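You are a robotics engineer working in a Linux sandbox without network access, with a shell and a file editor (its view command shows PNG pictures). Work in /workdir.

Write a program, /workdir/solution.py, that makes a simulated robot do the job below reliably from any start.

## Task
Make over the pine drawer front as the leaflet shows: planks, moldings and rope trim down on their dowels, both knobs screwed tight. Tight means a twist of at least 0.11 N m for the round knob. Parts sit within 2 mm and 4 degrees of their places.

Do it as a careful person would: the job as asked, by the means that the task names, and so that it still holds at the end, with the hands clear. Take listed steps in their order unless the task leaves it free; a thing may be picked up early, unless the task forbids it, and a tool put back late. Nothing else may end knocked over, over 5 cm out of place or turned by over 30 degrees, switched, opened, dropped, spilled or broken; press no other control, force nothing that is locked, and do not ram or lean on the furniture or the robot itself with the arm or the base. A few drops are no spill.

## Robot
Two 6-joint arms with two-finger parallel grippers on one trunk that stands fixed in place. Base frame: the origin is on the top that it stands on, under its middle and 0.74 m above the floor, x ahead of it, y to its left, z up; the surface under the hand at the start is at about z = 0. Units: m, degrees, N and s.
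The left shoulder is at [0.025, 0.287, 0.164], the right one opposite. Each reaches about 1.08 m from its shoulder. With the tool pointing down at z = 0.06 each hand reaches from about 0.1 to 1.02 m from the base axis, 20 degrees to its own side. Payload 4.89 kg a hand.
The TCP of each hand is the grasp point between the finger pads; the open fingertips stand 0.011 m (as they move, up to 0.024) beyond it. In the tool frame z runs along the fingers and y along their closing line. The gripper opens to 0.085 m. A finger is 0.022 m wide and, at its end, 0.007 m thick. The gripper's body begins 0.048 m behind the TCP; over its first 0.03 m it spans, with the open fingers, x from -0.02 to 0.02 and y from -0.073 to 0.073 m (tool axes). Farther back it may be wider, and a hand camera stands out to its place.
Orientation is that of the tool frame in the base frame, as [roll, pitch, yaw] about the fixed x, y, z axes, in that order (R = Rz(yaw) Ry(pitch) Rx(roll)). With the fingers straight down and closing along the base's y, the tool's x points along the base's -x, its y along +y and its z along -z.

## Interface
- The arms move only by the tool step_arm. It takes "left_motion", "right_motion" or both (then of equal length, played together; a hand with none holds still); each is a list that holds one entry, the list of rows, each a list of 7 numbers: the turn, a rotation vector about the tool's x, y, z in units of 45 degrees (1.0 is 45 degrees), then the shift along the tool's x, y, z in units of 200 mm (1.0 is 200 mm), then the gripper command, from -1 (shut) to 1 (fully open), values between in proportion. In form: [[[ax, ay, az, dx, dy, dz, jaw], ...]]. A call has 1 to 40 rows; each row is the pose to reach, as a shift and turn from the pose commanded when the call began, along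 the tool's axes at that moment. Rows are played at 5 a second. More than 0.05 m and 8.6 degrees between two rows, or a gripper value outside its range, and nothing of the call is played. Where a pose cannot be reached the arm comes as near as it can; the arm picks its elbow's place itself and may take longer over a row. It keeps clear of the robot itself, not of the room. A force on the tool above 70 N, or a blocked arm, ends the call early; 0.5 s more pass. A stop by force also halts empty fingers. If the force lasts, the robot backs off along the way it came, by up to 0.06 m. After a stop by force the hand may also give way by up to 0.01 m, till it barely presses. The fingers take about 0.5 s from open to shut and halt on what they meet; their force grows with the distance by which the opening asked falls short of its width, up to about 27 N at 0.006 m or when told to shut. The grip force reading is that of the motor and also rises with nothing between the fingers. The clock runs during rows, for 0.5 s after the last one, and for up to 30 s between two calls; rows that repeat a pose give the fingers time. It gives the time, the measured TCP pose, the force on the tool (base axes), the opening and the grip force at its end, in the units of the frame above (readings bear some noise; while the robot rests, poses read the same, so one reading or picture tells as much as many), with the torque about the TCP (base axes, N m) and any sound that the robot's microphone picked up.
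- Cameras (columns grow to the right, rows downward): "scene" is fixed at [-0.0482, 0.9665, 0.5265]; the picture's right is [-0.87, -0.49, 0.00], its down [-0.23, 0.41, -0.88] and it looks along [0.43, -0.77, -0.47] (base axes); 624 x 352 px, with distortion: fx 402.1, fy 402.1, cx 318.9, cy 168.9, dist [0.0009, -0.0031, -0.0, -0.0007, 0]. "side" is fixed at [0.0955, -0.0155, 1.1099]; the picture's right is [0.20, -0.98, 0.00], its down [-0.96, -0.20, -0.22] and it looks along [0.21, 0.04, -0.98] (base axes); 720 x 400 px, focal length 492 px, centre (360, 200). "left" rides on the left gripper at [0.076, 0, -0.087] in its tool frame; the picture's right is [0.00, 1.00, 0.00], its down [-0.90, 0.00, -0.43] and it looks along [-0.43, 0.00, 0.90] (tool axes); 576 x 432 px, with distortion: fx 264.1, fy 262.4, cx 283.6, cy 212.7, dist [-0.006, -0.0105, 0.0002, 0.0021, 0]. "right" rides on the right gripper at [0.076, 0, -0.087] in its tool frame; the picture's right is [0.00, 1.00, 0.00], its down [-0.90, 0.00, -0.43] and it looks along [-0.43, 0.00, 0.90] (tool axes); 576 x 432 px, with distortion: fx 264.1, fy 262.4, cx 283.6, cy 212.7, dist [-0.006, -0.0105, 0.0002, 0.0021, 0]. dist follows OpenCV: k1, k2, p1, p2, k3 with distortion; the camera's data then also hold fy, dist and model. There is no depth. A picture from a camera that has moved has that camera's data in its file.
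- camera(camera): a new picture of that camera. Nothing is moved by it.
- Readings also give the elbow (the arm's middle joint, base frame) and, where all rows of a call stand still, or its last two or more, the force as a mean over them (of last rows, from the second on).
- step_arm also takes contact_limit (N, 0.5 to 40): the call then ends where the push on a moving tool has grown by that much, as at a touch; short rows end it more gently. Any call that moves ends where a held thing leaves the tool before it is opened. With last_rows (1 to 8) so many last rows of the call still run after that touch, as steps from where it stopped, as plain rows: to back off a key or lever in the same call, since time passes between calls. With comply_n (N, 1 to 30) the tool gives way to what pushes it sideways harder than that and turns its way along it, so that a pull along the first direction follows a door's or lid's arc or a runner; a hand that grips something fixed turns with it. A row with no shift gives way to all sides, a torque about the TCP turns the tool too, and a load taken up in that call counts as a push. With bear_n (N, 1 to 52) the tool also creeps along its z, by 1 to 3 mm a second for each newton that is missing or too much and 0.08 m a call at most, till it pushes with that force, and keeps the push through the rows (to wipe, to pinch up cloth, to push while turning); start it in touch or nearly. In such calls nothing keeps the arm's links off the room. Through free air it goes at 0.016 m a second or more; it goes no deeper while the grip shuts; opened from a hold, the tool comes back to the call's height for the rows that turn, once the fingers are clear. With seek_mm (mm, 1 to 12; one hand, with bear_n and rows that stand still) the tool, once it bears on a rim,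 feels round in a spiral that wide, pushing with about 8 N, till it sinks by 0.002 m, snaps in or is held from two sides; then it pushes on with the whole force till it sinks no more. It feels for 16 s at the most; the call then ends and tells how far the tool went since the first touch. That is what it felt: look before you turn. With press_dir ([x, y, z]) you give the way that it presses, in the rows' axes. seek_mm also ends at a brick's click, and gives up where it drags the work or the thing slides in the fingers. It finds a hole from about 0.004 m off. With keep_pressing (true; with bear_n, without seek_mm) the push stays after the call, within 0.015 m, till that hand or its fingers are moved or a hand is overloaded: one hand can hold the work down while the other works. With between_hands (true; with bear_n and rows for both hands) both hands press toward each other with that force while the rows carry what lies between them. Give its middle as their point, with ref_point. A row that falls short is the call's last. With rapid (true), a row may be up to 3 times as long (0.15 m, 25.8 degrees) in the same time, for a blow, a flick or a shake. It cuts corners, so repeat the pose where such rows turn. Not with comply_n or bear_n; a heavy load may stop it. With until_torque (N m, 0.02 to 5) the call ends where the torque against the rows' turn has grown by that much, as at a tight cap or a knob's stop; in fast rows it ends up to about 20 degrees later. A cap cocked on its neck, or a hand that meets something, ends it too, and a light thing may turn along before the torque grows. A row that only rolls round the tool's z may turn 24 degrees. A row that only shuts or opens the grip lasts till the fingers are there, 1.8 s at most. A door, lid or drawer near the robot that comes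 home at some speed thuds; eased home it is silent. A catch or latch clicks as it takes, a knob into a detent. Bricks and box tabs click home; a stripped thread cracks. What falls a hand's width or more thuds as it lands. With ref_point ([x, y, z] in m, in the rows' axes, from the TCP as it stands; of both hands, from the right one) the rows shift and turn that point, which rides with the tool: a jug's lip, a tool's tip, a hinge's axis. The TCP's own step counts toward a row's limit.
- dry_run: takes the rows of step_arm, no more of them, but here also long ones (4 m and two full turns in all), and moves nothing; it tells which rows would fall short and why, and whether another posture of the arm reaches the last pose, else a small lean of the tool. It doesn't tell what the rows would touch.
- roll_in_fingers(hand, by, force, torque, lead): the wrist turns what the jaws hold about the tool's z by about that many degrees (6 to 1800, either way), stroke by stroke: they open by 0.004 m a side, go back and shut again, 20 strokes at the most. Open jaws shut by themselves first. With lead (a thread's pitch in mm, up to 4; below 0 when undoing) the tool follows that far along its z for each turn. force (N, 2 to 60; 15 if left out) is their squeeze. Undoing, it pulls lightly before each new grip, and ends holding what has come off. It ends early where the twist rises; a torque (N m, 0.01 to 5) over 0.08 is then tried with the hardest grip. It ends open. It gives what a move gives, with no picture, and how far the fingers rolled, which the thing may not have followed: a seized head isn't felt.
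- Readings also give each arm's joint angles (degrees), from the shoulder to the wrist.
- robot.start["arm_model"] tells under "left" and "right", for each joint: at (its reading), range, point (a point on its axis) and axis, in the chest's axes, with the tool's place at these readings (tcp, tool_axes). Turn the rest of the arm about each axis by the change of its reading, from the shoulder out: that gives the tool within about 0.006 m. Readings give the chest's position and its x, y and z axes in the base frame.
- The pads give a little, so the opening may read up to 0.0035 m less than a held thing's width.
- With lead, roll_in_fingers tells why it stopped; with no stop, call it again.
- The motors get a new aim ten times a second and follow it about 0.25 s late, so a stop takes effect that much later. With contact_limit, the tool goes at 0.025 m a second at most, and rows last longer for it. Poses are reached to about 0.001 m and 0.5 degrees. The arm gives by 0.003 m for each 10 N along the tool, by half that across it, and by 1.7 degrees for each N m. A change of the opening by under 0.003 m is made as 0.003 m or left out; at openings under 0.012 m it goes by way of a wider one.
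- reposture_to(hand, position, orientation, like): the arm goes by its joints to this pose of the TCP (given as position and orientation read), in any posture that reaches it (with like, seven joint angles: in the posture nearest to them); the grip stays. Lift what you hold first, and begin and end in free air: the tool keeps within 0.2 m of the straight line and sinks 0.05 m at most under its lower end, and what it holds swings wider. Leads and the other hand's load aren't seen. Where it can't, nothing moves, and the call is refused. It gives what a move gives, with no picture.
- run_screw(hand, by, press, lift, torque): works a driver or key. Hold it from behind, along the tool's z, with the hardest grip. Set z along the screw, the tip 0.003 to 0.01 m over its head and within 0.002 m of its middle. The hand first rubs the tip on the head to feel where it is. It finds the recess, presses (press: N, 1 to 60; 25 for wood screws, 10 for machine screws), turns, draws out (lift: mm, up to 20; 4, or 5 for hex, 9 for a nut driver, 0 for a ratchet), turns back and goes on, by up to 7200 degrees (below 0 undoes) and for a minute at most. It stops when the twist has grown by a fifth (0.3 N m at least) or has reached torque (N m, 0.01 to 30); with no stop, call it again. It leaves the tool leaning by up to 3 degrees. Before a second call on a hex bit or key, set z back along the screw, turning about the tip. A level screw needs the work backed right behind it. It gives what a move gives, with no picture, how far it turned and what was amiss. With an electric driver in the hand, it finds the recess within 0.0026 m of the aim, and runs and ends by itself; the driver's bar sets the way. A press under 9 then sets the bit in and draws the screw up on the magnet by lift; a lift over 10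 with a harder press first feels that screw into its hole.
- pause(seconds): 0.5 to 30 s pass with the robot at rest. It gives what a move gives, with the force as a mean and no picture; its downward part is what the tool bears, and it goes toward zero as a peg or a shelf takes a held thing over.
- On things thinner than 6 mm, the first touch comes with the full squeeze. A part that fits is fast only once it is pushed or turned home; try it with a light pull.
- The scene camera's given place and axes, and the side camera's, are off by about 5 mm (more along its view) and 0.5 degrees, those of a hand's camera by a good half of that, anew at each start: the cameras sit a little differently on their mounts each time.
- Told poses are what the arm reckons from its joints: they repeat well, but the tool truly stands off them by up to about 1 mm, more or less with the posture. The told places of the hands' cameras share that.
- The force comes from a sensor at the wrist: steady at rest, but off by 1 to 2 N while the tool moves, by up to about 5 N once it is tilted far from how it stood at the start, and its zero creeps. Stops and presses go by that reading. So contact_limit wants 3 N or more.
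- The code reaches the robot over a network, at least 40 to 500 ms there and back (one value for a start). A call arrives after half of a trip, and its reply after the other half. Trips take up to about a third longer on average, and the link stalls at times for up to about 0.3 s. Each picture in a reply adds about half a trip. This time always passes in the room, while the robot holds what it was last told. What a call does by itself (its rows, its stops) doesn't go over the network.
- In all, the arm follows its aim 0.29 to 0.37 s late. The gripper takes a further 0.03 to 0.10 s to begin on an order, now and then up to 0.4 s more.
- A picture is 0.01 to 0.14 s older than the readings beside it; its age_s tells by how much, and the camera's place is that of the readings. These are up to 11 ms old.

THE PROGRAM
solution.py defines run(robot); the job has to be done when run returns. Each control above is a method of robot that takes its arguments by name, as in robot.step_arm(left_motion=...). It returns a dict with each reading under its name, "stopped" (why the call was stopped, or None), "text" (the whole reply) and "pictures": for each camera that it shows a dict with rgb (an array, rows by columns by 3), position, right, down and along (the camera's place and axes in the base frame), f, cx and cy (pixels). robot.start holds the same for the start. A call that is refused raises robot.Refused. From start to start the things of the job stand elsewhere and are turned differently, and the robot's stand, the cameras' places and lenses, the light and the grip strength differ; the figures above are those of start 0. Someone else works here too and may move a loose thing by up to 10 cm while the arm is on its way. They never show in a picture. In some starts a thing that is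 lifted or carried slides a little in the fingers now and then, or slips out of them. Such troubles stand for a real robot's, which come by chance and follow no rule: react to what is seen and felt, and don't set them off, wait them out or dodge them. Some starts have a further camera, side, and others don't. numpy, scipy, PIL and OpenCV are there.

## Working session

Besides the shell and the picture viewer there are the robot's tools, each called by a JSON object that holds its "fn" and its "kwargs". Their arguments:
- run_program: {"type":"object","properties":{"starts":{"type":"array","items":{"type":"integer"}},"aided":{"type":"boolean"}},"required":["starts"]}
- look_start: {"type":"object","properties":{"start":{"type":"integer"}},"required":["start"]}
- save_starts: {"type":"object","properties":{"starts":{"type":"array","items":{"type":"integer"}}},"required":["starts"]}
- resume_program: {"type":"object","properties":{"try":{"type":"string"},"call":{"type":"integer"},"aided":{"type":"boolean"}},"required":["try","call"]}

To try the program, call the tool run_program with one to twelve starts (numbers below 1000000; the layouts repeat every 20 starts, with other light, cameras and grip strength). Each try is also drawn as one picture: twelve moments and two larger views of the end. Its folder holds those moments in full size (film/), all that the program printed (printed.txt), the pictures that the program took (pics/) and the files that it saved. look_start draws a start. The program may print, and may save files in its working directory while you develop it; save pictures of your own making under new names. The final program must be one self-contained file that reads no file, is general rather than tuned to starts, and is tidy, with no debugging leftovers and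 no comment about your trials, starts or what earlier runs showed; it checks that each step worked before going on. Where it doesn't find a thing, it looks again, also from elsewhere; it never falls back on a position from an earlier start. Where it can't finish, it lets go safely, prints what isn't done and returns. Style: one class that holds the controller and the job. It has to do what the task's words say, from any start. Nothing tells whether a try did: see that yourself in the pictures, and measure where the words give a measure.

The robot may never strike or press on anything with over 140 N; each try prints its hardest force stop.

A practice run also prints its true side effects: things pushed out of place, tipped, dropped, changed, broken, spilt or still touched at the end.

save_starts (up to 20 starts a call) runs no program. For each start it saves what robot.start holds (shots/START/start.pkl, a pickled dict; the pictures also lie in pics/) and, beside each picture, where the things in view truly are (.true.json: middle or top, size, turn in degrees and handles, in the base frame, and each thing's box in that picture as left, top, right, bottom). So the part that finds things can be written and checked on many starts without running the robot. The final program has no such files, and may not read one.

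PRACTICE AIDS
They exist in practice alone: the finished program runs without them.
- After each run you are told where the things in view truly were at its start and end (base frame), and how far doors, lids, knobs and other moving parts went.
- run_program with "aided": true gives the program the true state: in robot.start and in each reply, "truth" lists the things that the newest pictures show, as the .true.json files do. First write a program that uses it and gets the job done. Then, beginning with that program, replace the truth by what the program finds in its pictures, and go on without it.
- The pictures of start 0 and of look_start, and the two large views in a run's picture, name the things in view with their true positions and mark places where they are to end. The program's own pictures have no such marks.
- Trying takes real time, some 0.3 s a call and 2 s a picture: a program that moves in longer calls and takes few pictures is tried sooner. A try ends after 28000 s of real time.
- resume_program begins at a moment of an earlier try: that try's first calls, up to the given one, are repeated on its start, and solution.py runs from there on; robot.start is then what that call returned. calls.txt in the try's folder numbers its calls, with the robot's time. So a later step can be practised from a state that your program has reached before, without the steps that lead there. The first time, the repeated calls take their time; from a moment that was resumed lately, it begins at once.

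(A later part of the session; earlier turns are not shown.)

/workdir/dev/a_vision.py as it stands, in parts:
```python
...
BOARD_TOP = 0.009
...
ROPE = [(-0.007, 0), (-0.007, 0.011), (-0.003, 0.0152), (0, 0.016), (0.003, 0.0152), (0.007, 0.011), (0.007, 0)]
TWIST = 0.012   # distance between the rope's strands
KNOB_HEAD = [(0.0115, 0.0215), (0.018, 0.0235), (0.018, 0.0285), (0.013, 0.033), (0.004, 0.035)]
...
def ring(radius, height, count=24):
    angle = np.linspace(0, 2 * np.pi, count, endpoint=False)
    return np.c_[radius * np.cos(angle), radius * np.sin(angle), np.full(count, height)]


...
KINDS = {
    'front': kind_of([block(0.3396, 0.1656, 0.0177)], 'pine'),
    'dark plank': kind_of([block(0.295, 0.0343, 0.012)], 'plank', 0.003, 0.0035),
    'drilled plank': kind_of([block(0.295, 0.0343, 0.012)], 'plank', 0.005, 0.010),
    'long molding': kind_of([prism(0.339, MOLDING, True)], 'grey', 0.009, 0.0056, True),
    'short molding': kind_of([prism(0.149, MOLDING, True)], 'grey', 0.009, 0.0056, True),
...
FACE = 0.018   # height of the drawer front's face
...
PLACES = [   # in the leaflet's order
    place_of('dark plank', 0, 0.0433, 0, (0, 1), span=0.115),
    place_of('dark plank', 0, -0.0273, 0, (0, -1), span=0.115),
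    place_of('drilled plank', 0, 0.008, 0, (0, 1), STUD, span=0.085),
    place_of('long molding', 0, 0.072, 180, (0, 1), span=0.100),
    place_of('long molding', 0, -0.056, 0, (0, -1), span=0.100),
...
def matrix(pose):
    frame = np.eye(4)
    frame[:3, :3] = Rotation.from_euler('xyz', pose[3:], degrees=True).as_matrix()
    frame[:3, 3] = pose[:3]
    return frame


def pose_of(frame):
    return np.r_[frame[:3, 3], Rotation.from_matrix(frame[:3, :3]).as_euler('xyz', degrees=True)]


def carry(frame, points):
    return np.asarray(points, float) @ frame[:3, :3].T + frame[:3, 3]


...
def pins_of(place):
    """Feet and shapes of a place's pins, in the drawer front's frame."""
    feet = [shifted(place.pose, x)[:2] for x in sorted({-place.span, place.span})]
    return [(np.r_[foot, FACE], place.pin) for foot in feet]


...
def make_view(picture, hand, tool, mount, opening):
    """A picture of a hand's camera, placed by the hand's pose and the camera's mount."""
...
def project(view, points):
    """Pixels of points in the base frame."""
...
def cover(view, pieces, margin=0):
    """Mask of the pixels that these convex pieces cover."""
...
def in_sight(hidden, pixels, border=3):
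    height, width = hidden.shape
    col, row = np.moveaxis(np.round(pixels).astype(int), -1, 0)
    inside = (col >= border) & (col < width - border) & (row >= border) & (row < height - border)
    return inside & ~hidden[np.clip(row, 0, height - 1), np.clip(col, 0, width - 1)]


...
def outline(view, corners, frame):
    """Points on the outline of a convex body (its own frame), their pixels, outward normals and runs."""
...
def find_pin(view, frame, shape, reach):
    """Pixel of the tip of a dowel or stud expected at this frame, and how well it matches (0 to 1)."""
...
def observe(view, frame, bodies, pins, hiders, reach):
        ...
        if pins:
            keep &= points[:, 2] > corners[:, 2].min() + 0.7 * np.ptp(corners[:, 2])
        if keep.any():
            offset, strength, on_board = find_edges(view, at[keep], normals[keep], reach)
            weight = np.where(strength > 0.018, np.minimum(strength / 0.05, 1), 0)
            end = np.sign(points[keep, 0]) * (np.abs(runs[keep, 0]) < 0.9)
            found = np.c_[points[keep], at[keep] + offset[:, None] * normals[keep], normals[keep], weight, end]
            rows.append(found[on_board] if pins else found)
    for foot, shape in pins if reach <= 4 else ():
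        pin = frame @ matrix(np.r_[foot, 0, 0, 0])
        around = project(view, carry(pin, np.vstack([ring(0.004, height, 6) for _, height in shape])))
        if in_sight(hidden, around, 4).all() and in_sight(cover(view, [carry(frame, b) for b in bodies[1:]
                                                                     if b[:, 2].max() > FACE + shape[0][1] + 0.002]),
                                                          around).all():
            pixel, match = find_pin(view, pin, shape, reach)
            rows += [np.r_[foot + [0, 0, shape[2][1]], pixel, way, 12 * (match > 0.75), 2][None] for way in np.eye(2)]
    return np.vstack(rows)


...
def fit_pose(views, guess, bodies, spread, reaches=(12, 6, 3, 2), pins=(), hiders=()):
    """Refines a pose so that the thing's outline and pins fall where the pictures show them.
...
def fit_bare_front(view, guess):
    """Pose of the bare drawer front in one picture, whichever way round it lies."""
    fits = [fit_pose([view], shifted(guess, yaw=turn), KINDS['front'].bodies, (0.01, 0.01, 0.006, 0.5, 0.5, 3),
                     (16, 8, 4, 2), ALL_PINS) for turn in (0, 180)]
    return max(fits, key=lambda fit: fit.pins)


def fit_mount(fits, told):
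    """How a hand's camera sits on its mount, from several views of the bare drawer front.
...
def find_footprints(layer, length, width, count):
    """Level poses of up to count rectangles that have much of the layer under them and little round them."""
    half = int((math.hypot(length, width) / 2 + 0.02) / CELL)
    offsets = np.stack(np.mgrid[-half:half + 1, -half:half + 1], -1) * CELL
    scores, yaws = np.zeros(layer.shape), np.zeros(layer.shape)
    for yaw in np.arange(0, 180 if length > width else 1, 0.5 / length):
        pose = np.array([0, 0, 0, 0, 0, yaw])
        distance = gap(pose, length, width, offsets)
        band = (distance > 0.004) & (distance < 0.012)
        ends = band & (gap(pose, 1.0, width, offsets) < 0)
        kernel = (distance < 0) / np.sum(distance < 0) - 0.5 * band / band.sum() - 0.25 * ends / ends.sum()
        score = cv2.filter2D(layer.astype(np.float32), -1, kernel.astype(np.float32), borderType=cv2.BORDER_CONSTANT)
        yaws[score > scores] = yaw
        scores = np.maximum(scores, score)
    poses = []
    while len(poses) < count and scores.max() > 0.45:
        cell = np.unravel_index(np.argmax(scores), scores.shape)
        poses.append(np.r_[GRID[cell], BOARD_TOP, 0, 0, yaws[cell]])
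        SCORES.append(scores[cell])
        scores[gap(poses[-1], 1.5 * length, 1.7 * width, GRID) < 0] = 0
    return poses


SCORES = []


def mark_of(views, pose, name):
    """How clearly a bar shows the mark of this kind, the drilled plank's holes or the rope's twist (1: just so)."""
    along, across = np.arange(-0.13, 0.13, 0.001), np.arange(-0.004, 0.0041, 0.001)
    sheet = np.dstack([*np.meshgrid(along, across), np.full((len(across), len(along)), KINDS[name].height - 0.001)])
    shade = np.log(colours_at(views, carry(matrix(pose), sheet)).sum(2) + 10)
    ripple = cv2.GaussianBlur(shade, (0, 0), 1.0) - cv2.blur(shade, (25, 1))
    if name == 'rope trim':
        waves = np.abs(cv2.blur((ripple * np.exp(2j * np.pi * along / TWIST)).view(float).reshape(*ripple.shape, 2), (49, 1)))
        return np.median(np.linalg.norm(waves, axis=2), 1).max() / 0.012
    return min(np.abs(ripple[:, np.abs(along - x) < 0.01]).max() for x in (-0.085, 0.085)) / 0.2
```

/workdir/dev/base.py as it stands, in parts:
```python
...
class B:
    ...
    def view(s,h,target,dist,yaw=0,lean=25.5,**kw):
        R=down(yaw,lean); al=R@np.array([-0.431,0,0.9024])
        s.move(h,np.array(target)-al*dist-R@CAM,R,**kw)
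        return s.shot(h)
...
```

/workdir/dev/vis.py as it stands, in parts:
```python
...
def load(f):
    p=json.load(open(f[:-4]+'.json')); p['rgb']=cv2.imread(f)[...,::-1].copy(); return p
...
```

```bash
cd /workdir; cat dev/ctl0.py; cat dev/ex5.py; cat dev/t14.py
```

```text
import pickle
DOWN = np.diag([-1.0, 1.0, -1.0, 1.0])
def tool_frame(pose): return matrix(pose) @ DOWN
def shifted(pose, x=0, y=0, z=0):
    a = math.radians(pose[5])
    return np.add(pose, [x * math.cos(a) - y * math.sin(a), x * math.sin(a) + y * math.cos(a), z, 0, 0, 0])
def mm(p): return np.round(np.asarray(p)*[1e3,1e3,1e3,1,1,1],2).tolist()

class Job:
    def __init__(self, robot):
        self.robot = robot; self.reading = robot.start
        self.aim = {}; self.jaw = {}; self.told = {}; self.mount = {}; self.shots=[]
        for hand in ('left', 'right'):
            self.aim[hand] = np.zeros(6); self.aim[hand] = self.where(hand); self.jaw[hand] = 0.085
            self.told[hand]=np.eye(4); self.told[hand][:3,:3]=Rotation.from_matrix(np.c_[[0,1,0],[-0.9026,0,-0.4305],[-0.4305,0,0.9026]]).as_matrix(); self.told[hand][:3,3]=[0.0765,0,-0.087]
            self.mount[hand]=self.told[hand]
        self.seated=[]
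    def tool(self, hand):
        return matrix(np.r_[self.reading[hand + '_position'], self.reading[hand + '_orientation']])
    def where(self, hand):
        pose = pose_of(self.tool(hand) @ DOWN)
        pose[5] = self.aim[hand][5] + wrap(pose[5] - self.aim[hand][5])
        return pose
    def move(self, hand, *stops, opening=None, step=0.035, rest=1, **options):
        if opening is not None: self.jaw[hand] = opening
        here, path = self.aim[hand], []
        for stop in stops:
            change = np.asarray(stop, float) - here
            count = max(math.ceil(max(np.linalg.norm(change[:3]) / step, np.linalg.norm(change[3:]) / 7.5)), 1)
            path += [here + change * k / count for k in range(1, count + 1)]
            here = path[-1]
        path += [here] * rest
        while path:
            part, path = path[:22], path[22:]
            back = np.linalg.inv(tool_frame(self.aim[hand]))
            rows = [back @ tool_frame(pose) for pose in part]
            jaw = float(np.clip(2 * self.jaw[hand] / 0.085 - 1, -1, 1))
            rows = [(Rotation.from_matrix(r[:3, :3]).as_rotvec(degrees=True) / 45).tolist() + (r[:3, 3] / 0.2).tolist() + [jaw] for r in rows]
            self.reading = self.robot.step_arm(**{hand + '_motion': [rows]}, **options)
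            self.aim[hand] = part[-1]
            if self.reading['stopped']:
                self.aim[hand] = self.where(hand)
                print('   STOP',self.reading['stopped'][:120])
                return False
        error = self.where(hand) - self.aim[hand]
        big=np.linalg.norm(error[:3]) > 0.003 or np.abs(error[3:]).max() > 1.5
        if big: print('   SHORT',mm(error),self.reading['text'][-200:])
        if big or (stops and not options): self.aim[hand] = self.aim[hand] + error * (1 if big else 0.3)
        return True
    def settle(self, hand, pose):
        self.move(hand, pose)
        for _ in range(4):
            error = self.where(hand) - pose
            if np.abs(error[:2]).max() < 0.0003 and np.abs(error[3:]).max() < 0.16: break
            self.aim[hand] = self.aim[hand] + 0.5 * error
            self.move(hand, shifted(pose, z=0.003), pose)
    def look(self, hand, tag=''):
        r=self.robot.camera(camera=hand)
        self.truth=r.get('truth',[])
        self.shots.append(dict(hand=hand,tag=tag,pic=r['pictures'][hand],mount=self.mount[hand],read={k:v for k,v in self.reading.items() if k not in('pictures','text')},truth=r.get('truth')))
        return make_view(r['pictures'][hand], self.tool(hand), self.mount[hand], self.reading[hand + '_opening'])
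    def log(self,hand,msg):
        r=self.reading; print(f"[{r['time']}] {msg}",mm(self.where(hand)),'F',r[hand+'_wrist_force'],'T',r[hand+'_torque'],'o',r[hand+'_opening'],r[hand+'_grasp_force'],[l for l in r['text'].split('\n') if 'sound' in l or 'hear' in l or 'click' in l] or '')
    def tr(self,kind,near):
        c=[t for t in self.truth if t['name'].endswith(kind)]
        if not c: return None
        t=min(c,key=lambda t:np.linalg.norm(np.array(t['centre'][:2])-near[:2])); return t['centre'],t['yaw'],t['tilt'],t['foot_top_z']
    def heading(self,hand,p):
        s=1 if hand=='left' else -1; d=np.array(p[:2])-[0.06,0.42*s]
        return math.degrees(math.atan2(d[1],d[0])+s*math.asin(min(0.133/np.linalg.norm(d),1)))
    def yaw_for(self,hand,p,yaw):
        h=self.heading(hand,p); return h+wrap(yaw-h)
    def park(self,hand):
        s=1 if hand=='left' else -1
        a=self.aim[hand].copy(); a[2]=max(a[2],0.16)
        self.move(hand,a,[0.38,0.36*s,0.24,0,0,0],opening=0.085)
    def calibrate(self,hand):
        c=self.front; V=[]
        for dy,yaw,z,lean,dx in((0,0,0.165,25,0.05),(-0.1,0,0.095,0,0.02),(-0.07,90,0.095,0,0),(0.07,-90,0.095,0,0),(0.1,0,0.095,0,0.02)):
            self.move(hand,[c[0]+dx,c[1]+dy,z,0,lean,yaw],opening=0.085,rest=2); V.append(self.look(hand,'cal'))
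        self.mount[hand],self.front,sh=fit_mount(V,self.mount[hand],self.front,self.told[hand])
        print('mount',hand,mm(pose_of(np.linalg.inv(self.told[hand])@self.mount[hand])),mm(self.front),np.round(sh,2))
        self.front[3:5]=0; self.front[2]=BOARD_TOP
    def place_frame(self,place): return matrix([place[1],place[2],FRONT_SIZE[2],0,0,place[3]])
    def see_front(self,hand,hiders=()):
        v=self.look(hand,'front')
        pins=[p for pl in PLACES if pl not in self.seated for p in pins_of(pl)]
        hid=list(hiders)+[carry(matrix(self.front)@self.place_frame(pl),KINDS[pl[0]].corners) for pl in self.seated]
        f=fit_pose([v],self.front,[FACE],(0.002,0.002,0,0,0,1),pins,hid)
        print('   front',mm(f.pose),'doubt',mm(f.doubt),round(f.share,2),f.pins,len(f.seen[0].weights))
        self.front=f.pose
        return v
    def touch(self,hand,pose,depth,limit=4):
        self.move(hand,pose)
        self.move(hand,shifted(pose,z=-depth),step=0.002,rest=0,contact_limit=limit)
        return self.where(hand)[2]+0
    def part(self,hand,place,pose,t):
        kind=place[0]; K=KINDS[kind]; L,W,H=K.size
        goal=pose_of(matrix(self.front)@self.place_frame(place))
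        turn=wrap(goal[5]-pose[5],360 if 'molding' in kind else 180)
        opts=[]
        for flip in(0,180):
            y=self.yaw_for(hand,pose,pose[5]+flip)
            for tn in ((turn,) if 'molding' in kind else (turn,turn+180,turn-180)):
                opts.append((max(abs(y-self.heading(hand,pose)),abs(y+tn-self.heading(hand,goal)))+0.1*abs(tn),y,tn))
        _,yaw,turn=min(opts)
        tip=fingertip(W)
        at=lambda p,z:np.array([p[0],p[1],p[2]+z+tip,0,0,yaw+wrap(p[5]-yaw,180)])
        up=self.aim[hand].copy(); up[2]=max(up[2],0.12)
        V=[]
        for x in ((L/2-0.01,0) if L>0.2 else (0,)):
            self.move(hand,*([up] if not V else []),shifted(at(pose,0.065),x),opening=0.07,rest=2); V.append(self.look(hand,'pick '+kind))
        f=fit_pose(V,pose,[K.corners],reaches=(14,8,4,2)); print(kind,'seen',mm(f.pose),mm(f.doubt),round(f.share,2),self.tr(kind,pose)); pose=f.pose
        self.move(hand,at(pose,H+0.008),opening=W+0.012)
        self.settle(hand,at(pose,t))
        self.move(hand,opening=0,rest=3); self.log(hand,'gripped')
        v=self.look(hand,'grip '+kind)
        grip=self.where(hand); guess=pose.copy(); 
        f=fit_pose([v],pose,[K.corners],(0.0005,0.0005,0,0,0,1),reaches=(6,3,2)); 
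        held=np.linalg.inv(matrix(grip))@matrix(f.pose); print('   in hand',mm(pose_of(held)),round(f.share,2),'before',mm(pose_of(np.linalg.inv(matrix(grip))@matrix(pose))))
        h=pose_of(np.linalg.inv(matrix(grip))@matrix(pose)); h[1]=0; h[3:5]=0; h[5]=180*round(h[5]/180); held=matrix(h)
        self.move(hand,shifted(grip,z=0.06),step=0.02); self.log(hand,'lifted')
        v=self.look(hand,'lift '+kind)
        f=fit_pose([v],pose_of(matrix(self.where(hand))@held),[K.corners],(0.001,0.001,0.002,0,2,1),reaches=(6,3,2),on_board=False)
        print('   lifted in hand',mm(pose_of(np.linalg.inv(matrix(self.where(hand)))@matrix(f.pose))),round(f.share,2),self.tr(kind,pose))
        def over(z):
            g=pose_of(matrix(self.front)@self.place_frame(place)); g[2]+=z
            if 'molding' not in kind: g[5]+=180*round(wrap(yaw+turn+h[5]-g[5])/180)
            p=pose_of(matrix(g)@np.linalg.inv(held)); p[5]=yaw+turn+wrap(p[5]-yaw-turn); return p
        self.move(hand,shifted(over(0.055),-0.07 if L>0.2 else 0),rest=2)
        self.see_front(hand,[carry(matrix(self.where(hand))@held,K.corners)])
        pin=place[4][2][1]
        self.move(hand,over(pin+0.02))
        self.settle(hand,over(pin+0.004)); self.log(hand,'hover')
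        v=self.look(hand,'hover '+kind)
        f=fit_pose([v],pose_of(matrix(self.where(hand))@held),[K.corners],(0.001,0.001,0.002,0,2,1),reaches=(6,3,2),on_board=False)
        print('   hover in hand',mm(pose_of(np.linalg.inv(matrix(self.where(hand)))@matrix(f.pose))),round(f.share,2),self.tr(kind,over(0)),'goal',mm(over(0)))
        self.move(hand,over(-0.002),step=0.002,rest=0,contact_limit=5); self.log(hand,'down; h=%.1f'%((self.where(hand)[2]-over(0)[2])*1000))
        self.look(hand,'down '+kind); print('   ',self.tr(kind,over(0)))
        self.move(hand,opening=W+0.008,rest=2); self.log(hand,'released')
        self.move(hand,over(0.06)); self.look(hand,'released '+kind); print('   ',self.tr(kind,over(0)))
        base=over(0); base[2]=BOARD_TOP+FRONT_SIZE[2]+H+fingertip(0)
        self.move(hand,opening=0,rest=1)
        for x in ((0,) if place[4] is STUD else (0,place[5],-place[5])):
            self.move(hand,shifted(base,x,z=0.02),shifted(base,x,z=0.01))
            self.move(hand,shifted(base,x,z=-0.004),step=0.002,rest=0,contact_limit=4); self.log(hand,'touch; h=%.1f'%((self.where(hand)[2]-base[2])*1000))
            self.move(hand,rest=5,bear_n=20); self.log(hand,'press; h=%.1f'%((self.where(hand)[2]-base[2])*1000))
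            self.aim[hand]=self.where(hand)
            self.move(hand,shifted(base,x,z=0.02))
        self.move(hand,over(0.07),opening=0.07); self.look(hand,'pressed '+kind); print('   ',self.tr(kind,over(0)),self.tr('front',self.front))
        self.seated.append(place)
    def knob(self,hand,pose,side):
        K=KINDS['knob']; tip=fingertip(0.036); yaw=90
        at=lambda p,z:np.array([p[0],p[1],p[2]+z+tip,0,0,yaw])
        up=self.aim[hand].copy(); up[2]=max(up[2],0.12)
        self.move(hand,up,at(pose,0.07),opening=0.06,rest=2); f=fit_pose([self.look(hand,'pick knob')],pose,[K.corners],(0.02,0.02,0,0,0,0),reaches=(14,8,4,2)); pose=f.pose
        print('knob',mm(pose),f.share,self.tr('knob',pose))
        self.move(hand,at(pose,0.04),opening=0.05); self.settle(hand,at(pose,0.018)); self.move(hand,opening=0,rest=3); self.log(hand,'gripped')
        self.move(hand,at(pose,0.08)); yaw=0
        stud=lambda:carry(matrix(self.front),[side*0.085,0.008,0.038])
        self.move(hand,shifted(at(stud(),0.018+0.02),0.04),rest=2)
        v=self.look(hand,'stud'); px,m=find_pin(v,matrix(np.r_[stud()-[0,0,0.008],0,0,0]),((0.003,0),(0.003,0.0072),(0.0023,0.008)),5); print('   stud',px-project(v,stud()),m)
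        self.settle(hand,at(stud(),0.018+0.004)); self.look(hand,'hover knob'); print('   ',self.tr('knob',stud()),stud())
        self.move(hand,at(stud(),0.018-0.009),step=0.002,rest=0,contact_limit=4); self.log(hand,'down h=%.1f'%((self.where(hand)[2]-at(stud(),0.018)[2])*1000))
        self.look(hand,'down knob'); print('   ',self.tr('knob',stud()))
        for k in range(4):
            self.reading=self.robot.roll_in_fingers(hand=hand,by=720,force=20,torque=0.16,lead=1.0)
            print(self.reading['text'][self.reading['text'].find('chest axes'):], {k:v for k,v in self.reading.items() if not k.startswith(('left','right','chest','text','truth'))})
            self.log(hand,'rolled h=%.1f'%((self.where(hand)[2]-at(stud(),0.018)[2])*1000)); self.look(hand,'rolled'); print('   ',self.tr('knob',stud()))
        self.aim[hand]=self.where(hand); self.move(hand,shifted(self.aim[hand],z=0.06),opening=0.055)
    def run(self):
        T=self.robot.start['truth']
        g=lambda n:sorted([np.array([*t['centre'][:2],BOARD_TOP,0,0,t['yaw']]) for t in T if t['name'].endswith(n)],key=lambda p:p[0]+p[1])
        self.front=g('front')[0]
        for h in('left','right'):
            a=self.aim[h].copy(); a[0]=0.42; self.move(h,a); self.park(h)
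        self.calibrate('right'); self.park('right'); self.calibrate('left')
        self.part('left',PLACES[0],g('dark plank')[0],0.003)
        self.part('left',PLACES[1],g('dark plank')[1],0.003)
        self.part('left',PLACES[2],g('drilled plank')[0],0.006)
        self.park('left')
        self.part('right',PLACES[3],g('long molding')[1],0.009)
        self.part('right',PLACES[4],g('long molding')[0],0.009)
        self.part('right',PLACES[5],g('short molding')[1],0.009)
        self.part('right',PLACES[6],g('short molding')[0],0.009)
        self.part('right',PLACES[7],g('rope trim')[0],0.012)
        self.knob('right',g('knob')[1],-1)
        self.knob('right',g('knob')[0],1)
        self.park('right')
def run(robot):
    j=Job(robot)
    try: j.run()
    finally: pickle.dump(j.shots,open('shots.pkl','wb'))

class Ex(Job):
    def carry_test(self,hand,kind,pose,t,n=2):
        L,W,H=KINDS[kind].size; tip=fingertip(W)
        for rep in range(n):
            yaw=self.yaw_for(hand,pose,0); yaw=yaw+wrap(pose[5]-yaw,180)
            at=lambda p,z:np.array([p[0],p[1],BOARD_TOP+z+tip,0,0,yaw+wrap(p[5]-yaw,180)])
            up=self.aim[hand].copy(); up[2]=max(up[2],0.12)
            self.move(hand,up,at(pose,0.07),opening=W+0.014); self.look(hand,'pick '+kind); tr=self.tr(kind,pose)
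            if tr is None or tr[2]>12: print(kind,'lies',tr); return
            if np.linalg.norm(pose[:2]-tr[0][:2])>0.004 and rep==0: print('MOVED',kind,mm(pose),tr)
            pose[:2]=tr[0][:2]; pose[5]=tr[1] if kind!='knob' else 0
            self.move(hand,at(pose,0.04),at(pose,t)); self.move(hand,opening=0,rest=3)
            def rel(tag):
                self.look(hand,tag+' '+kind); w=self.where(hand); t=self.tr(kind,w)
                if t is None: return np.full(5,99.)
                return np.r_[carry(np.linalg.inv(matrix(w)),t[0])*1000,wrap(t[1]-w[5],180),t[2]]
            r0=rel('grip'); o0=self.reading[hand+'_opening']; ev=[]
            if o0<0.004: print('missed',kind,r0); self.move(hand,at(pose,0.07),opening=0.06); continue
            goal=at(pose,t+0.055); goal[:2]=0.5*goal[:2]+0.5*self.front[:2]; goal[5]+=45*(1 if self.heading(hand,pose)>yaw else -1)
            for tag,stops in (('out',[at(pose,t+0.055),goal]),('back',[at(pose,t+0.055),at(pose,t+0.012)])):
                ok=self.move(hand,*stops); r=rel(tag); d=r-r0
                if not ok or np.abs(d[:3]).max()>2.4 or abs(d[4])>1.5 and r[4]>1.5:
                    print('EVENT',kind,rep,tag,'t',self.reading['time'],'d',np.round(d,1).tolist(),'o',o0,self.reading[hand+'_opening'],self.reading[hand+'_grasp_force'],self.tr(kind,self.where(hand)),[l for l in self.reading['text'].split('\n') if 'thud' in l or 'sound' in l]); r0=r
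                if not ok: break
            if ok: self.move(hand,at(pose,t-0.004),step=0.003,contact_limit=3)
            else: pose[:2]=self.where(hand)[:2]
            self.move(hand,opening=W+0.014,rest=2); self.move(hand,shifted(self.aim[hand],z=0.06))
            if not ok: self.look(hand,'dropped '+kind); print('   ends',self.tr(kind,pose)); return
    def run(self):
        T=self.robot.start['truth']
        g=lambda n:sorted([np.array([*t['centre'][:2],BOARD_TOP,0,0,t['yaw']]) for t in T if t['name'].endswith(n)],key=lambda p:p[0]+p[1])
        self.front=g('front')[0]
        for h in('left','right'):
            a=self.aim[h].copy(); a[0]=0.42; self.move(h,a); self.park(h)
        for h,s in(('right',-1),('left',1)):
            for x,y in((0.46,0.36),(0.46,0.1),(0.3,0.1),(0.3,0.36)):
                self.move(h,[x,y*s+0.03,0.25,0,0,0],rest=2); self.look(h,'survey')
            self.park(h)
        self.carry_test('left','dark plank',g('dark plank')[0],0.003)
        self.carry_test('left','drilled plank',g('drilled plank')[0],0.006,1)
        self.park('left')
        self.carry_test('right','long molding',g('long molding')[0],0.009)
        self.carry_test('right','short molding',g('short molding')[1],0.009)
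        self.carry_test('right','rope trim',g('rope trim')[0],0.012)
        self.carry_test('right','knob',g('knob')[1],0.018)
def run(robot):
    j=Ex(robot)
    try: j.run()
    finally: pickle.dump(j.shots,open('shots.pkl','wb'))
from a_vision import *
import pickle,time,sys
from dbg import TOLD
ims=[]
for n in (20,21,22,23,25,27,28,29,35,36):
    S=pickle.load(open(f'../runs/007_start{n}/shots.pkl','rb'))
    V=[make_view(s['pic'],s['hand'],matrix(np.r_[s['read'][s['hand']+'_position'],s['read'][s['hand']+'_orientation']]),TOLD,0.085) for s in S if s['tag']=='survey']
    T={(t['name'],tuple(t['centre'])):t for s in S if s['tag']=='survey' for t in s['truth']}.values()
    def err(p,names):
        t=min([t for t in T if t['name'].endswith(names)],key=lambda t:np.linalg.norm(p[:2]-t['centre'][:2]))
        return '%s(%.0f,%.0f,%.0f)'%(t['name'][:5],*((p[:2]-t['centre'][:2])*1e3),wrap(p[5]-t['yaw'],180))
    t0=time.time(); b=find_board(V); out=[]
    c=chart(V,0.027)['pine']; p=find_footprints(c,0.34,0.166,1)[0]; out.append('%.2f'%SCORES[-1]+err(p,'pine drawer front'))
    free=~b.foreign; ims.append(np.dstack([b.foreign*255,c*255,chart(V,0.02)['grey']*255])[::-1,::-1].astype(np.uint8))
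    for (names,L,W),cnt in zip(FAMILIES,(3,3,2,2)):
        k=KINDS[names[-1]]; c=chart(V,BOARD_TOP+0.75*k.height)[k.tint]; SCORES.clear()
        P=find_footprints(c*free,L,W,cnt+1)
        for p,sc in zip(P[:cnt],SCORES):
            out.append('%.2f'%sc+err(p,names)[:5]+('m%.1f'%mark_of(V,p,names[0]) if len(names)>1 else ''))
            free=free*(gap(p,k.length,k.width,GRID)>0.002)
            if 'rope' in err(p,names):
                al=np.arange(-0.13,0.13,0.001); sh=colours_at(V,carry(matrix(p),np.c_[al,0*al,0*al+0.015][None]))[0].sum(1); F=np.abs(np.fft.rfft(sh-sh.mean(),4096)); F[:200]=0; out.append('P%.1f'%(4096/F.argmax()))
        out.append('next %.2f |'%(SCORES[cnt] if len(P)>cnt else 0))
    print(n,'%.0fs'%(time.time()-t0),*out)
from dbg import sheet
sheet(ims[:6],3,sc=0.7)
```

View /workdir/start0/pics/000_side.png

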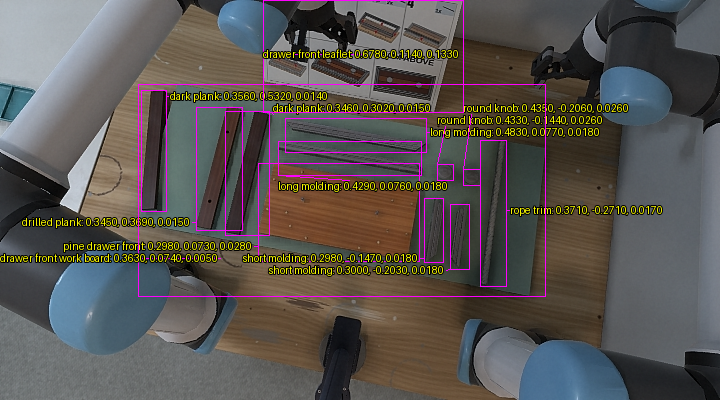

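```bash
cd /workdir; cat dev/dbg.py dev/mont.py; ls runs/005_start1; python3 - <<'E'
import pickle
S=pickle.load(open('runs/005_start1/shots.pkl','rb'))
print([(i,s['hand'][0],s['tag']) for i,s in enumerate(S)])
print(S[0]['truth'][:3]); print(S[0]['pic'].keys())
E
head -c 1500 runs/005_start1/calls.txt; tail -5 runs/005_start1/calls.txt
```

```text
from v_core import *
import pickle, json
np.set_printoptions(precision=4,suppress=True,linewidth=200)
TOLD=np.eye(4); TOLD[:3,:3]=Rotation.from_matrix(np.c_[[0,1,0],[-0.9026,0,-0.4305],[-0.4305,0,0.9026]]).as_matrix(); TOLD[:3,3]=[0.0765,0,-0.087]
def view_of(s,mount=TOLD):
    h=s['hand'];st=s['read']
    return make_view(s['pic'],matrix(np.r_[st[h+'_position'],st[h+'_orientation']]),mount,st[h+'_opening'])
def draw(view,items=(),seen=(),k=2,gain=1.5,mask=True):
    im=np.clip(view.image*gain,0,255).astype(np.uint8)[...,::-1]
    im=cv2.resize(im,None,fx=k,fy=k,interpolation=cv2.INTER_CUBIC)
    P=lambda p:tuple(int(x) for x in np.round(((p+0.5)*k-0.5)*16))
    if mask:
        cs,_=cv2.findContours(cv2.resize(view.gripper.astype(np.uint8),None,fx=k,fy=k),cv2.RETR_LIST,cv2.CHAIN_APPROX_SIMPLE); cv2.drawContours(im,cs,-1,(255,100,0),1)
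    for corners,pose in items:
        _,at,_=outline(view,corners,matrix(pose),4)
        for p in at:
            if np.abs(p).max()<2000: cv2.circle(im,P(p),8,(0,255,255),-1,cv2.LINE_AA,4)
    for s in seen:
        for p,w in zip(s.pixels,s.weights): cv2.circle(im,P(p),10 if w<=1 else 30,(0,0,255),-1 if w<=1 else 1,cv2.LINE_AA,4)
    return cv2.rotate(im,cv2.ROTATE_180)
def sheet(ims,cols,f='/workdir/pics/m1.png',sc=1):
    ims=list(ims)
    while len(ims)%cols: ims.append(ims[0]*0)
    a=np.vstack([np.hstack(ims[i:i+cols]) for i in range(0,len(ims),cols)])
    if sc!=1: a=cv2.resize(a,None,fx=sc,fy=sc,interpolation=cv2.INTER_AREA)
    cv2.imwrite(f,a)
import cv2,sys,numpy as np
# mont.py out cols scale rot files...
out,cols,sc,rot=sys.argv[1],int(sys.argv[2]),float(sys.argv[3]),int(sys.argv[4])
ims=[]
for f in sys.argv[5:]:
    a=cv2.imread(f)
    if rot: a=cv2.rotate(a,cv2.ROTATE_180)
    a=cv2.resize(a,None,fx=sc,fy=sc,interpolation=cv2.INTER_CUBIC if sc>1 else cv2.INTER_AREA)
    cv2.putText(a,f.split('/')[-1][:-4],(4,14),0,0.45,(0,255,255),1)
    ims.append(a)
H=max(i.shape[0] for i in ims);W=max(i.shape[1] for i in ims)
ims=[np.pad(i,((0,H-i.shape[0]),(0,W-i.shape[1]),(0,0))) for i in ims]
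while len(ims)%cols: ims.append(ims[0]*0)
cv2.imwrite(out,np.vstack([np.hstack(ims[i:i+cols]) for i in range(0,len(ims),cols)]))
calls.txt
film
film.png
pics
printed.txt
shots.pkl
solution.py
[(0, 'r', 'cal'), (1, 'r', 'cal'), (2, 'r', 'cal'), (3, 'r', 'cal'), (4, 'r', 'cal'), (5, 'l', 'cal'), (6, 'l', 'cal'), (7, 'l', 'cal'), (8, 'l', 'cal'), (9, 'l', 'cal'), (10, 'l', 'pick dark plank'), (11, 'l', 'pick dark plank'), (12, 'l', 'grip dark plank'), (13, 'l', 'lift dark plank'), (14, 'l', 'front'), (15, 'l', 'hover dark plank'), (16, 'l', 'down dark plank'), (17, 'l', 'released dark plank'), (18, 'l', 'pressed dark plank'), (19, 'l', 'pick dark plank'), (20, 'l', 'pick dark plank'), (21, 'l', 'grip dark plank'), (22, 'l', 'lift dark plank'), (23, 'l', 'front'), (24, 'l', 'hover dark plank'), (25, 'l', 'down dark plank'), (26, 'l', 'released dark plank'), (27, 'l', 'pressed dark plank'), (28, 'l', 'pick drilled plank'), (29, 'l', 'pick drilled plank'), (30, 'l', 'grip drilled plank'), (31, 'l', 'lift drilled plank'), (32, 'l', 'front'), (33, 'l', 'hover drilled plank'), (34, 'l', 'down drilled plank'), (35, 'l', 'released drilled plank'), (36, 'l', 'pressed drilled plank'), (37, 'r', 'pick long molding'), (38, 'r', 'pick long molding'), (39, 'r', 'grip long molding'), (40, 'r', 'lift long molding'), (41, 'r', 'front'), (42, 'r', 'hover long molding'), (43, 'r', 'down long molding'), (44, 'r', 'released long molding'), (45, 'r', 'pressed long molding'), (46, 'r', 'pick long molding'), (47, 'r', 'pick long molding'), (48, 'r', 'grip long molding'), (49, 'r', 'lift long molding'), (50, 'r', 'front'), (51, 'r', 'hover long molding'), (52, 'r', 'down long molding'), (53, 'r', 'released long molding'), (54, 'r', 'pressed long molding'), (55, 'r', 'pick short molding'), (56, 'r',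 'grip short molding'), (57, 'r', 'lift short molding'), (58, 'r', 'front'), (59, 'r', 'hover short molding'), (60, 'r', 'down short molding'), (61, 'r', 'released short molding'), (62, 'r', 'pressed short molding'), (63, 'r', 'pick short molding'), (64, 'r', 'grip short molding'), (65, 'r', 'lift short molding'), (66, 'r', 'front'), (67, 'r', 'hover short molding'), (68, 'r', 'down short molding'), (69, 'r', 'released short molding'), (70, 'r', 'pressed short molding'), (71, 'r', 'pick rope trim'), (72, 'r', 'pick rope trim'), (73, 'r', 'grip rope trim'), (74, 'r', 'lift rope trim'), (75, 'r', 'front'), (76, 'r', 'hover rope trim'), (77, 'r', 'down rope trim'), (78, 'r', 'released rope trim'), (79, 'r', 'pressed rope trim'), (80, 'r', 'pick knob'), (81, 'r', 'stud'), (82, 'r', 'hover knob'), (83, 'r', 'down knob'), (84, 'r', 'rolled'), (85, 'r', 'rolled'), (86, 'r', 'rolled'), (87, 'r', 'rolled'), (88, 'r', 'pick knob'), (89, 'r', 'stud'), (90, 'r', 'hover knob'), (91, 'r', 'down knob'), (92, 'r', 'rolled'), (93, 'r', 'rolled'), (94, 'r', 'rolled'), (95, 'r', 'rolled')]
[{'name': 'pine drawer front', 'centre': [0.297, 0.081, 0.028], 'size': [0.34, 0.166, 0.038], 'yaw': -93.0, 'tilt': 0, 'foot_top_z': [0.009, 0.047]}, {'name': 'long molding', 'centre': [0.427, 0.074, 0.018], 'size': [0.339, 0.022, 0.017], 'yaw': -93.0, 'tilt': 0, 'foot_top_z': [0.009, 0.026]}, {'name': 'long molding', 'centre': [0.481, 0.071, 0.018], 'size': [0.339, 0.022, 0.017], 'yaw': 87.0, 'tilt': 0, 'foot_top_z': [0.009, 0.026]}]
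dict_keys(['position', 'right', 'down', 'along', 'f', 'cx', 'cy', 'fy', 'dist', 'model', 'age_s', 'rgb'])
1 1.8 s step_arm
2 4.4 s step_arm
3 6.0 s step_arm
4 8.4 s step_arm
5 12.3 s step_arm
6 12.4 s camera
7 14.5 s step_arm
8 14.6 s camera
9 18.5 s step_arm
10 18.6 s camera
11 23.9 s step_arm
12 25.5 s step_arm
13 25.6 s camera
14 29.4 s step_arm
15 29.5 s camera
16 34.7 s step_arm
17 37.7 s step_arm
18 37.9 s camera
19 39.9 s step_arm
20 40.1 s camera
21 44.0 s step_arm
22 44.1 s camera
23 49.4 s step_arm
24 51.2 s step_arm
25 51.3 s camera
26 55.2 s step_arm
27 55.3 s camera
28 58.5 s step_arm
29 58.6 s camera
30 60.9 s step_arm
31 61.0 s camera
32 62.5 s step_arm
33 63.7 s step_arm
34 65.2 s step_arm
35 66.6 s step_arm
36 68.0 s step_arm
37 69.4 s step_arm
38 71.0 s step_arm
39 71.2 s camera
40 72.9 s step_arm
41 73.0 s camera
42 76.7 s step_arm
43 76.8 s camera
44 78.5 s step_arm
45 79.8 s step_arm
46 81.2 s step_arm
47 82.6 s step_arm
48 84.0 s step_arm
49 85.5 s step_arm
50 85.6 s camera
51 88.3 s step_arm
52 88.4 s camera
53 89.9 s step_arm
54 91.3 s step_arm
55 91.4 s camera
56 92.7 s step_arm
57 94.1 s step_arm
58 96.3 s step_arm
59 98.2 s step_arm
60 99.4 s step_arm
61 101.4 s step_arm
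62 103.5 s step_arm
63 105.3 s step_arm
64 106.8 s step_arm
65 109.4 s step_arm
66 111.7 s step_arm
67 113.5 s step_arm
68 114.7 s step_arm
69 116.5 s step_arm
70 116.8 s camera
71 120.7 s step_arm
72 120.8 s camera
73 122.9 s step_arm
74 123.0 s camera
75 124.5 s step_arm
76 125.7 s step_arm
77 127.3 s step_arm
78 127.5 s camera
79 129.3 s step_arm
80 129.5 s camera
81 133.4 s step_arm391 750.4 s camera
392 752.8 s roll_in_fingers
393 752.9 s camera
394 754.4 s step_arm
395 757.9 s step_arm
```

```bash
cd /workdir/dev; python3 - <<'E'
s=open('a_vision.py').read()
s=s.replace("        SCORES.append(scores[cell])\n","").replace("SCORES = []\n\n\n","").replace("TWIST = 0.012 ","TWIST = 0.0108 ")
s=s.replace("scores.max() > 0.45","scores.max() > 0.55")
old=s[s.index("    for foot, shape in pins if reach <= 4 else ():"):s.index("    return np.vstack(rows)\n")]
new='''    for foot, shape in pins if reach <= 4 else ():
        pin = frame @ matrix(np.r_[foot, 0, 0, 0])
        around = project(view, carry(pin, np.vstack([ring(0.004, height, 6) for _, height in shape])))
        taller = [carry(frame, body) for body in bodies if body[:, 2].max() > FACE + shape[0][1] + 0.002]
        if in_sight(hidden, around, 4).all() and in_sight(cover(view, taller), around).all():
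            pixel, match = find_pin(view, pin, shape, reach)
            rows += [np.r_[foot + [0, 0, shape[2][1]], pixel, way, 12 * (match > 0.75), 2][None] for way in np.eye(2)]
'''
s=s.replace(old,new)
old=s[s.index("        waves = np.abs(cv2.blur("):s.index("    return min(np.abs(ripple")]
new='''        phase = 2 * np.pi * along / TWIST
        waves = np.hypot(*[cv2.blur(ripple * wave(phase), (43, 1)) for wave in (np.cos, np.sin)])
        return np.median(waves, 1).max() / 0.012
'''
s=s.replace(old,new)
open('a_vision.py','w').write(s)
E
cat > dbg2.py <<'E'
from a_vision import *
import pickle, time
np.set_printoptions(precision=4,suppress=True,linewidth=200)
TOLD=np.eye(4); TOLD[:3,:3]=Rotation.from_matrix(np.c_[[0,1,0],[-0.9026,0,-0.4305],[-0.4305,0,0.9026]]).as_matrix(); TOLD[:3,3]=[0.0765,0,-0.087]
def mm(p): return np.round(np.asarray(p)*[1e3,1e3,1e3,1,1,1],2).tolist()
def view_of(s,mount=None):
    h=s['hand'];st=s['read']
    return make_view(s['pic'],h,matrix(np.r_[st[h+'_position'],st[h+'_orientation']]),s['mount'] if mount is None else mount,st[h+'_opening'])
def draw(view,items=(),rows=None,k=2,gain=1.5,mask=True,text=''):
    im=np.clip(view.image*gain,0,255).astype(np.uint8)[...,::-1]
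    im=cv2.resize(im,None,fx=k,fy=k,interpolation=cv2.INTER_CUBIC)
    P=lambda p:tuple(int(x) for x in np.round(((p+0.5)*k-0.5)*16))
    if mask:
        cs,_=cv2.findContours(cv2.resize(view.gripper.astype(np.uint8),None,fx=k,fy=k),cv2.RETR_LIST,cv2.CHAIN_APPROX_SIMPLE); cv2.drawContours(im,cs,-1,(255,100,0),1)
    for bodies,pose in items:
      for corners in bodies:
        _,at,_,_=outline(view,corners,matrix(pose))
        for p in at:
            if np.abs(p).max()<2000: cv2.circle(im,P(p),8,(0,255,255),-1,cv2.LINE_AA,4)
    if rows is not None:
        for r in rows:
            if r[7]>0: cv2.circle(im,P(r[3:5]),10 if r[8]!=2 else 30,(0,0,255),-1 if r[8]!=2 else 1,cv2.LINE_AA,4)
    im=cv2.rotate(im,cv2.ROTATE_180)
    cv2.putText(im,text,(4,16),0,0.55,(0,255,255),1)
    return im
def sheet(ims,cols,f='/workdir/pics/m1.png',sc=1):
    ims=list(ims)
    while len(ims)%cols: ims.append(ims[0]*0)
    a=np.vstack([np.hstack(ims[i:i+cols]) for i in range(0,len(ims),cols)])
    if sc!=1: a=cv2.resize(a,None,fx=sc,fy=sc,interpolation=cv2.INTER_AREA)
    cv2.imwrite(f,a)
E
cat > t15.py <<'E'
from dbg2 import *
S=pickle.load(open('../runs/005_start1/shots.pkl','rb'))
M={};F={}
for h,idx in(('right',range(5)),('left',range(5,10))):
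    t0=time.time()
    g=np.array([0.3,0.078,BOARD_TOP,0,0,-92.]); fits=[]
    for i in idx:
        f=fit_bare_front(view_of(S[i],TOLD),g); fits.append(f); print(i,mm(f.pose),round(f.share,2),f.pins)
    M[h],F[h],w=fit_mount(fits,TOLD); print(h,mm(pose_of(np.linalg.inv(TOLD)@M[h])),mm(F[h]),w,'%.1fs'%(time.time()-t0))
    print('  old',mm(pose_of(np.linalg.inv(TOLD)@S[idx[-1]+(33 if h=='right' else 1)]['mount'])))
seated=[]
for i,s in enumerate(S):
    h=s['hand']
    if s['tag']=='front' or s['tag']=='stud':
        v=view_of(s,M[h]); t0=time.time()
        pins=[p for pl in PLACES if pl.span and not any(pl is q for q in seated) for p in pins_of(pl)]
        if len(seated)>=3: pins+=pins_of(PLACES[2])
        bodies=KINDS['front'].bodies+[carry(matrix(pl.pose),b) for pl in seated for b in KINDS[pl.name].bodies]
        f=fit_pose([v],F[h],bodies,(0.002,0.002,0,0,0,1),(8,4,2),pins)
        print(i,h,s['tag'],mm(f.change),mm(f.doubt),round(f.share,2),f.pins,len(f.seen[0][1]),'%.1fs'%(time.time()-t0))
    if s['tag'].startswith('pressed') and len(seated)<7: seated.append(PLACES[len(seated)])
    if s['tag'].startswith('pick') and not S[i+1]['tag'].startswith('pick'):
        name=s['tag'][5:]; V=[view_of(q,M[h]) for q in S[i-1:i+1] if q['tag']==s['tag']]; t0=time.time()
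        t=min([t for t in s['truth'] if t['name'].endswith(name)],key=lambda t:np.linalg.norm(np.array(t['centre'][:2])-s['read'][h+'_position'][:2]))
        g=np.array([t['centre'][0]+0.003,t['centre'][1]-0.003,BOARD_TOP,0,0,t['yaw']+1])
        f=fit_pose(V,g,KINDS[name].bodies,(0.02,0.02,0,0,0,5*(name!='knob')),(14,8,4,2))
        print(i,name,mm(f.pose),t['centre'],t['yaw'],mm(f.doubt),round(f.share,2),round(f.ends,2),'%.1fs'%(time.time()-t0))
E
python3 t15.py
```

```text
0 [300.12, 83.38, 7.42, 0.11, 0.0, -92.85] 1.0 12
1 [300.4, 83.64, 8.68, 0.08, 0.07, -93.0] 1.0 8
2 [295.66, 84.08, 8.72, 0.15, 0.15, -92.99] 1.0 7
3 [299.79, 78.76, 8.39, 0.08, 0.04, -92.98] 1.0 8
4 [299.93, 83.47, 8.52, 0.13, -0.01, -92.98] 1.0 6
right [-2.36, -1.96, -1.21, 0.1, 0.06, -0.09] [297.62, 81.37, 9.0, 0.0, 0.0, -92.87] 0.9959839357429718 0.8s
  old [-2.36, -1.99, -1.23, 0.09, 0.06, -0.09]
5 [296.91, 81.17, 14.03, -0.03, 0.01, -92.64] 1.0 11
6 [294.59, 81.24, 13.76, -0.02, -0.14, -92.71] 1.0 7
7 [294.81, 79.67, 13.96, 0.22, -0.0, -92.61] 1.0 7
8 [296.87, 81.43, 14.28, -0.24, -0.1, -92.67] 1.0 8
9 [295.34, 81.21, 14.09, -0.02, -0.18, -92.62] 1.0 6
left [-0.75, -1.14, 4.52, -0.01, 0.01, 0.24] [295.85, 80.58, 9.0, 0.0, 0.0, -92.88] 0.9961240310077519 0.7s
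  old [-0.74, -1.16, 4.51, -0.01, 0.0, 0.24]
11 dark plank [360.39, 305.24, 9.0, 0.0, 0.0, -2.95] [0.361, 0.306, 0.015] -3.0 [0.12, 0.04, 0.0, 0.0, 0.0, 0.02] 1.0 0.0 0.0s
14 left front [0.05, -0.49, 0.0, 0.0, 0.0, 0.06] [0.05, 0.08, 0.0, 0.0, 0.0, 0.04] 1.0 5 215 0.1s
20 dark plank [367.22, 438.78, 9.0, 0.0, 0.0, -2.96] [0.368, 0.44, 0.015] -3.0 [0.13, 0.04, 0.0, 0.0, 0.0, 0.02] 1.0 0.0 0.0s
23 left front [-0.18, 0.56, 0.0, 0.0, 0.0, -0.01] [0.05, 0.08, 0.0, 0.0, 0.0, 0.04] 1.0 4 194 0.1s
29 drilled plank [363.98, 371.93, 9.0, 0.0, 0.0, -2.96] [0.365, 0.373, 0.015] -3.0 [0.12, 0.03, 0.0, 0.0, 0.0, 0.02] 1.0 0.0 0.0s
32 left front [0.09, 0.22, 0.0, 0.0, 0.0, 0.01] [0.05, 0.09, 0.0, 0.0, 0.0, 0.04] 1.0 5 198 0.1s
38 long molding [482.01, 72.53, 9.0, 0.0, 0.0, 86.96] [0.481, 0.071, 0.018] 87.0 [0.24, 0.05, 0.0, 0.0, 0.0, 0.03] 0.85 0.0 0.0s
41 right front [0.57, 0.94, 0.0, 0.0, 0.0, -0.17] [0.05, 0.12, 0.0, 0.0, 0.0, 0.05] 0.8 3 199 0.0s
47 long molding [428.65, 74.87, 9.0, 0.0, 0.0, -92.99] [0.427, 0.074, 0.018] -93.0 [0.22, 0.04, 0.0, 0.0, 0.0, 0.03] 0.92 0.0 0.0s
50 right front [-0.0, 0.51, 0.0, 0.0, 0.0, -0.01] [0.05, 0.1, 0.0, 0.0, 0.0, 0.04] 0.73 4 217 0.0s
55 short molding [282.35, -138.5, 9.0, 0.0, 0.0, 177.14] [0.28, -0.138, 0.018] 177.0 [0.25, 0.08, 0.0, 0.0, 0.0, 0.14] 0.84 0.79 0.0s
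58 right front [-0.54, 1.05, 0.0, 0.0, 0.0, 0.07] [0.12, 0.1, 0.0, 0.0, 0.0, 0.06] 0.89 2 153 0.0s
63 short molding [279.42, -193.45, 9.0, 0.0, 0.0, -2.79] [0.278, -0.194, 0.018] -3.0 [0.26, 0.09, 0.0, 0.0, 0.0, 0.13] 0.85 0.73 0.0s
66 right front [4.44, 0.38, 0.0, 0.0, 0.0, -0.06] [0.14, 0.09, 0.0, 0.0, 0.0, 0.06] 0.79 0 200 0.0s
72 rope trim [343.85, -267.39, 9.0, 0.0, 0.0, -2.92] [0.344, -0.267, 0.017] -3.0 [0.27, 0.05, 0.0, 0.0, 0.0, 0.03] 0.91 0.0 0.0s
75 right front [-0.79, 2.53, 0.0, 0.0, 0.0, -0.17] [0.07, 0.14, 0.0, 0.0, 0.0, 0.07] 0.91 0 171 0.0s
80 knob [416.58, -144.99, 9.0, 0.0, 0.0, -92.0] [0.415, -0.145, 0.026] -93.0 [0.15, 0.13, 0.0, 0.0, 0.0, 0.0] 0.79 0.74 0.0s
81 right stud [-0.85, 1.87, 0.0, 0.0, 0.0, -0.1] [0.07, 0.12, 0.0, 0.0, 0.0, 0.07] 0.98 0 165 0.0s
88 knob [412.93, -207.34, 9.0, 0.0, 0.0, -92.0] [0.412, -0.207, 0.026] -93.0 [0.13, 0.11, 0.0, 0.0, 0.0, 0.0] 0.95 0.87 0.0s
89 right stud [0.38, -0.52, 0.0, 0.0, 0.0, 0.59] [0.07, 0.11, 0.0, 0.0, 0.0, 0.06] 0.96 1 180 0.0s
```

```bash
cd /workdir/dev; cat > t16.py <<'E'
from dbg2 import *
S=pickle.load(open('../runs/005_start1/shots.pkl','rb'))
F=np.array([0.29762,0.08137,BOARD_TOP,0,0,-92.87]); ims=[]
for i,n in((58,5),(66,6),(75,7),(81,7)):
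    s=S[i]; seated=PLACES[:n]; v=view_of(s)
    pins=[p for pl in PLACES[n:] if pl.span for p in pins_of(pl)]+pins_of(PLACES[2])
    bodies=KINDS['front'].bodies+[carry(matrix(pl.pose),b) for pl in seated for b in KINDS[pl.name].bodies]
    f=fit_pose([v],F,bodies,(0.002,0.002,0,0,0,1),(8,4,2),pins)
    print([ (t['name'],t['centre'],t['yaw'],t['tilt']) for t in s['truth'] if 'front' in t['name'] or 'short' in t['name']])
    ims.append(draw(v,[],f.seen[0][1],text=str(i)))
sheet(ims,2,sc=0.75)
E
python3 t16.py
```

```text
[('pine drawer front', [0.297, 0.081, 0.028], -93.0, 0), ('short molding', [0.312, 0.239, 0.09], 177.0, 0), ('short molding', [0.278, -0.194, 0.018], -3.0, 0), ('drawer front work board', [0.362, 0.077, 0.005], -93.0, 0), ('drawer front leaflet', [0.673, 0.071, 0.133], -90.0, 0)]
[('pine drawer front', [0.297, 0.081, 0.028], -93.0, 0), ('short molding', [0.313, 0.239, 0.036], 177.0, 0), ('short molding', [0.297, -0.077, 0.091], -3.0, 0), ('drawer front work board', [0.362, 0.078, 0.005], -93.0, 0), ('drawer front leaflet', [0.673, 0.071, 0.133], -90.0, 0)]
[('pine drawer front', [0.298, 0.081, 0.028], -93.0, 0), ('short molding', [0.313, 0.24, 0.036], 177.0, 0), ('short molding', [0.297, -0.078, 0.036], -3.0, 0), ('drawer front work board', [0.362, 0.078, 0.005], -93.0, 0), ('drawer front leaflet', [0.673, 0.071, 0.133], -90.0, 0)]
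[('pine drawer front', [0.298, 0.082, 0.028], -93.0, 0), ('short molding', [0.314, 0.24, 0.036], 177.0, 0), ('short molding', [0.297, -0.078, 0.036], -3.0, 0), ('drawer front work board', [0.362, 0.078, 0.005], -93.0, 0), ('drawer front leaflet', [0.673, 0.071, 0.133], -90.0, 0)]
```

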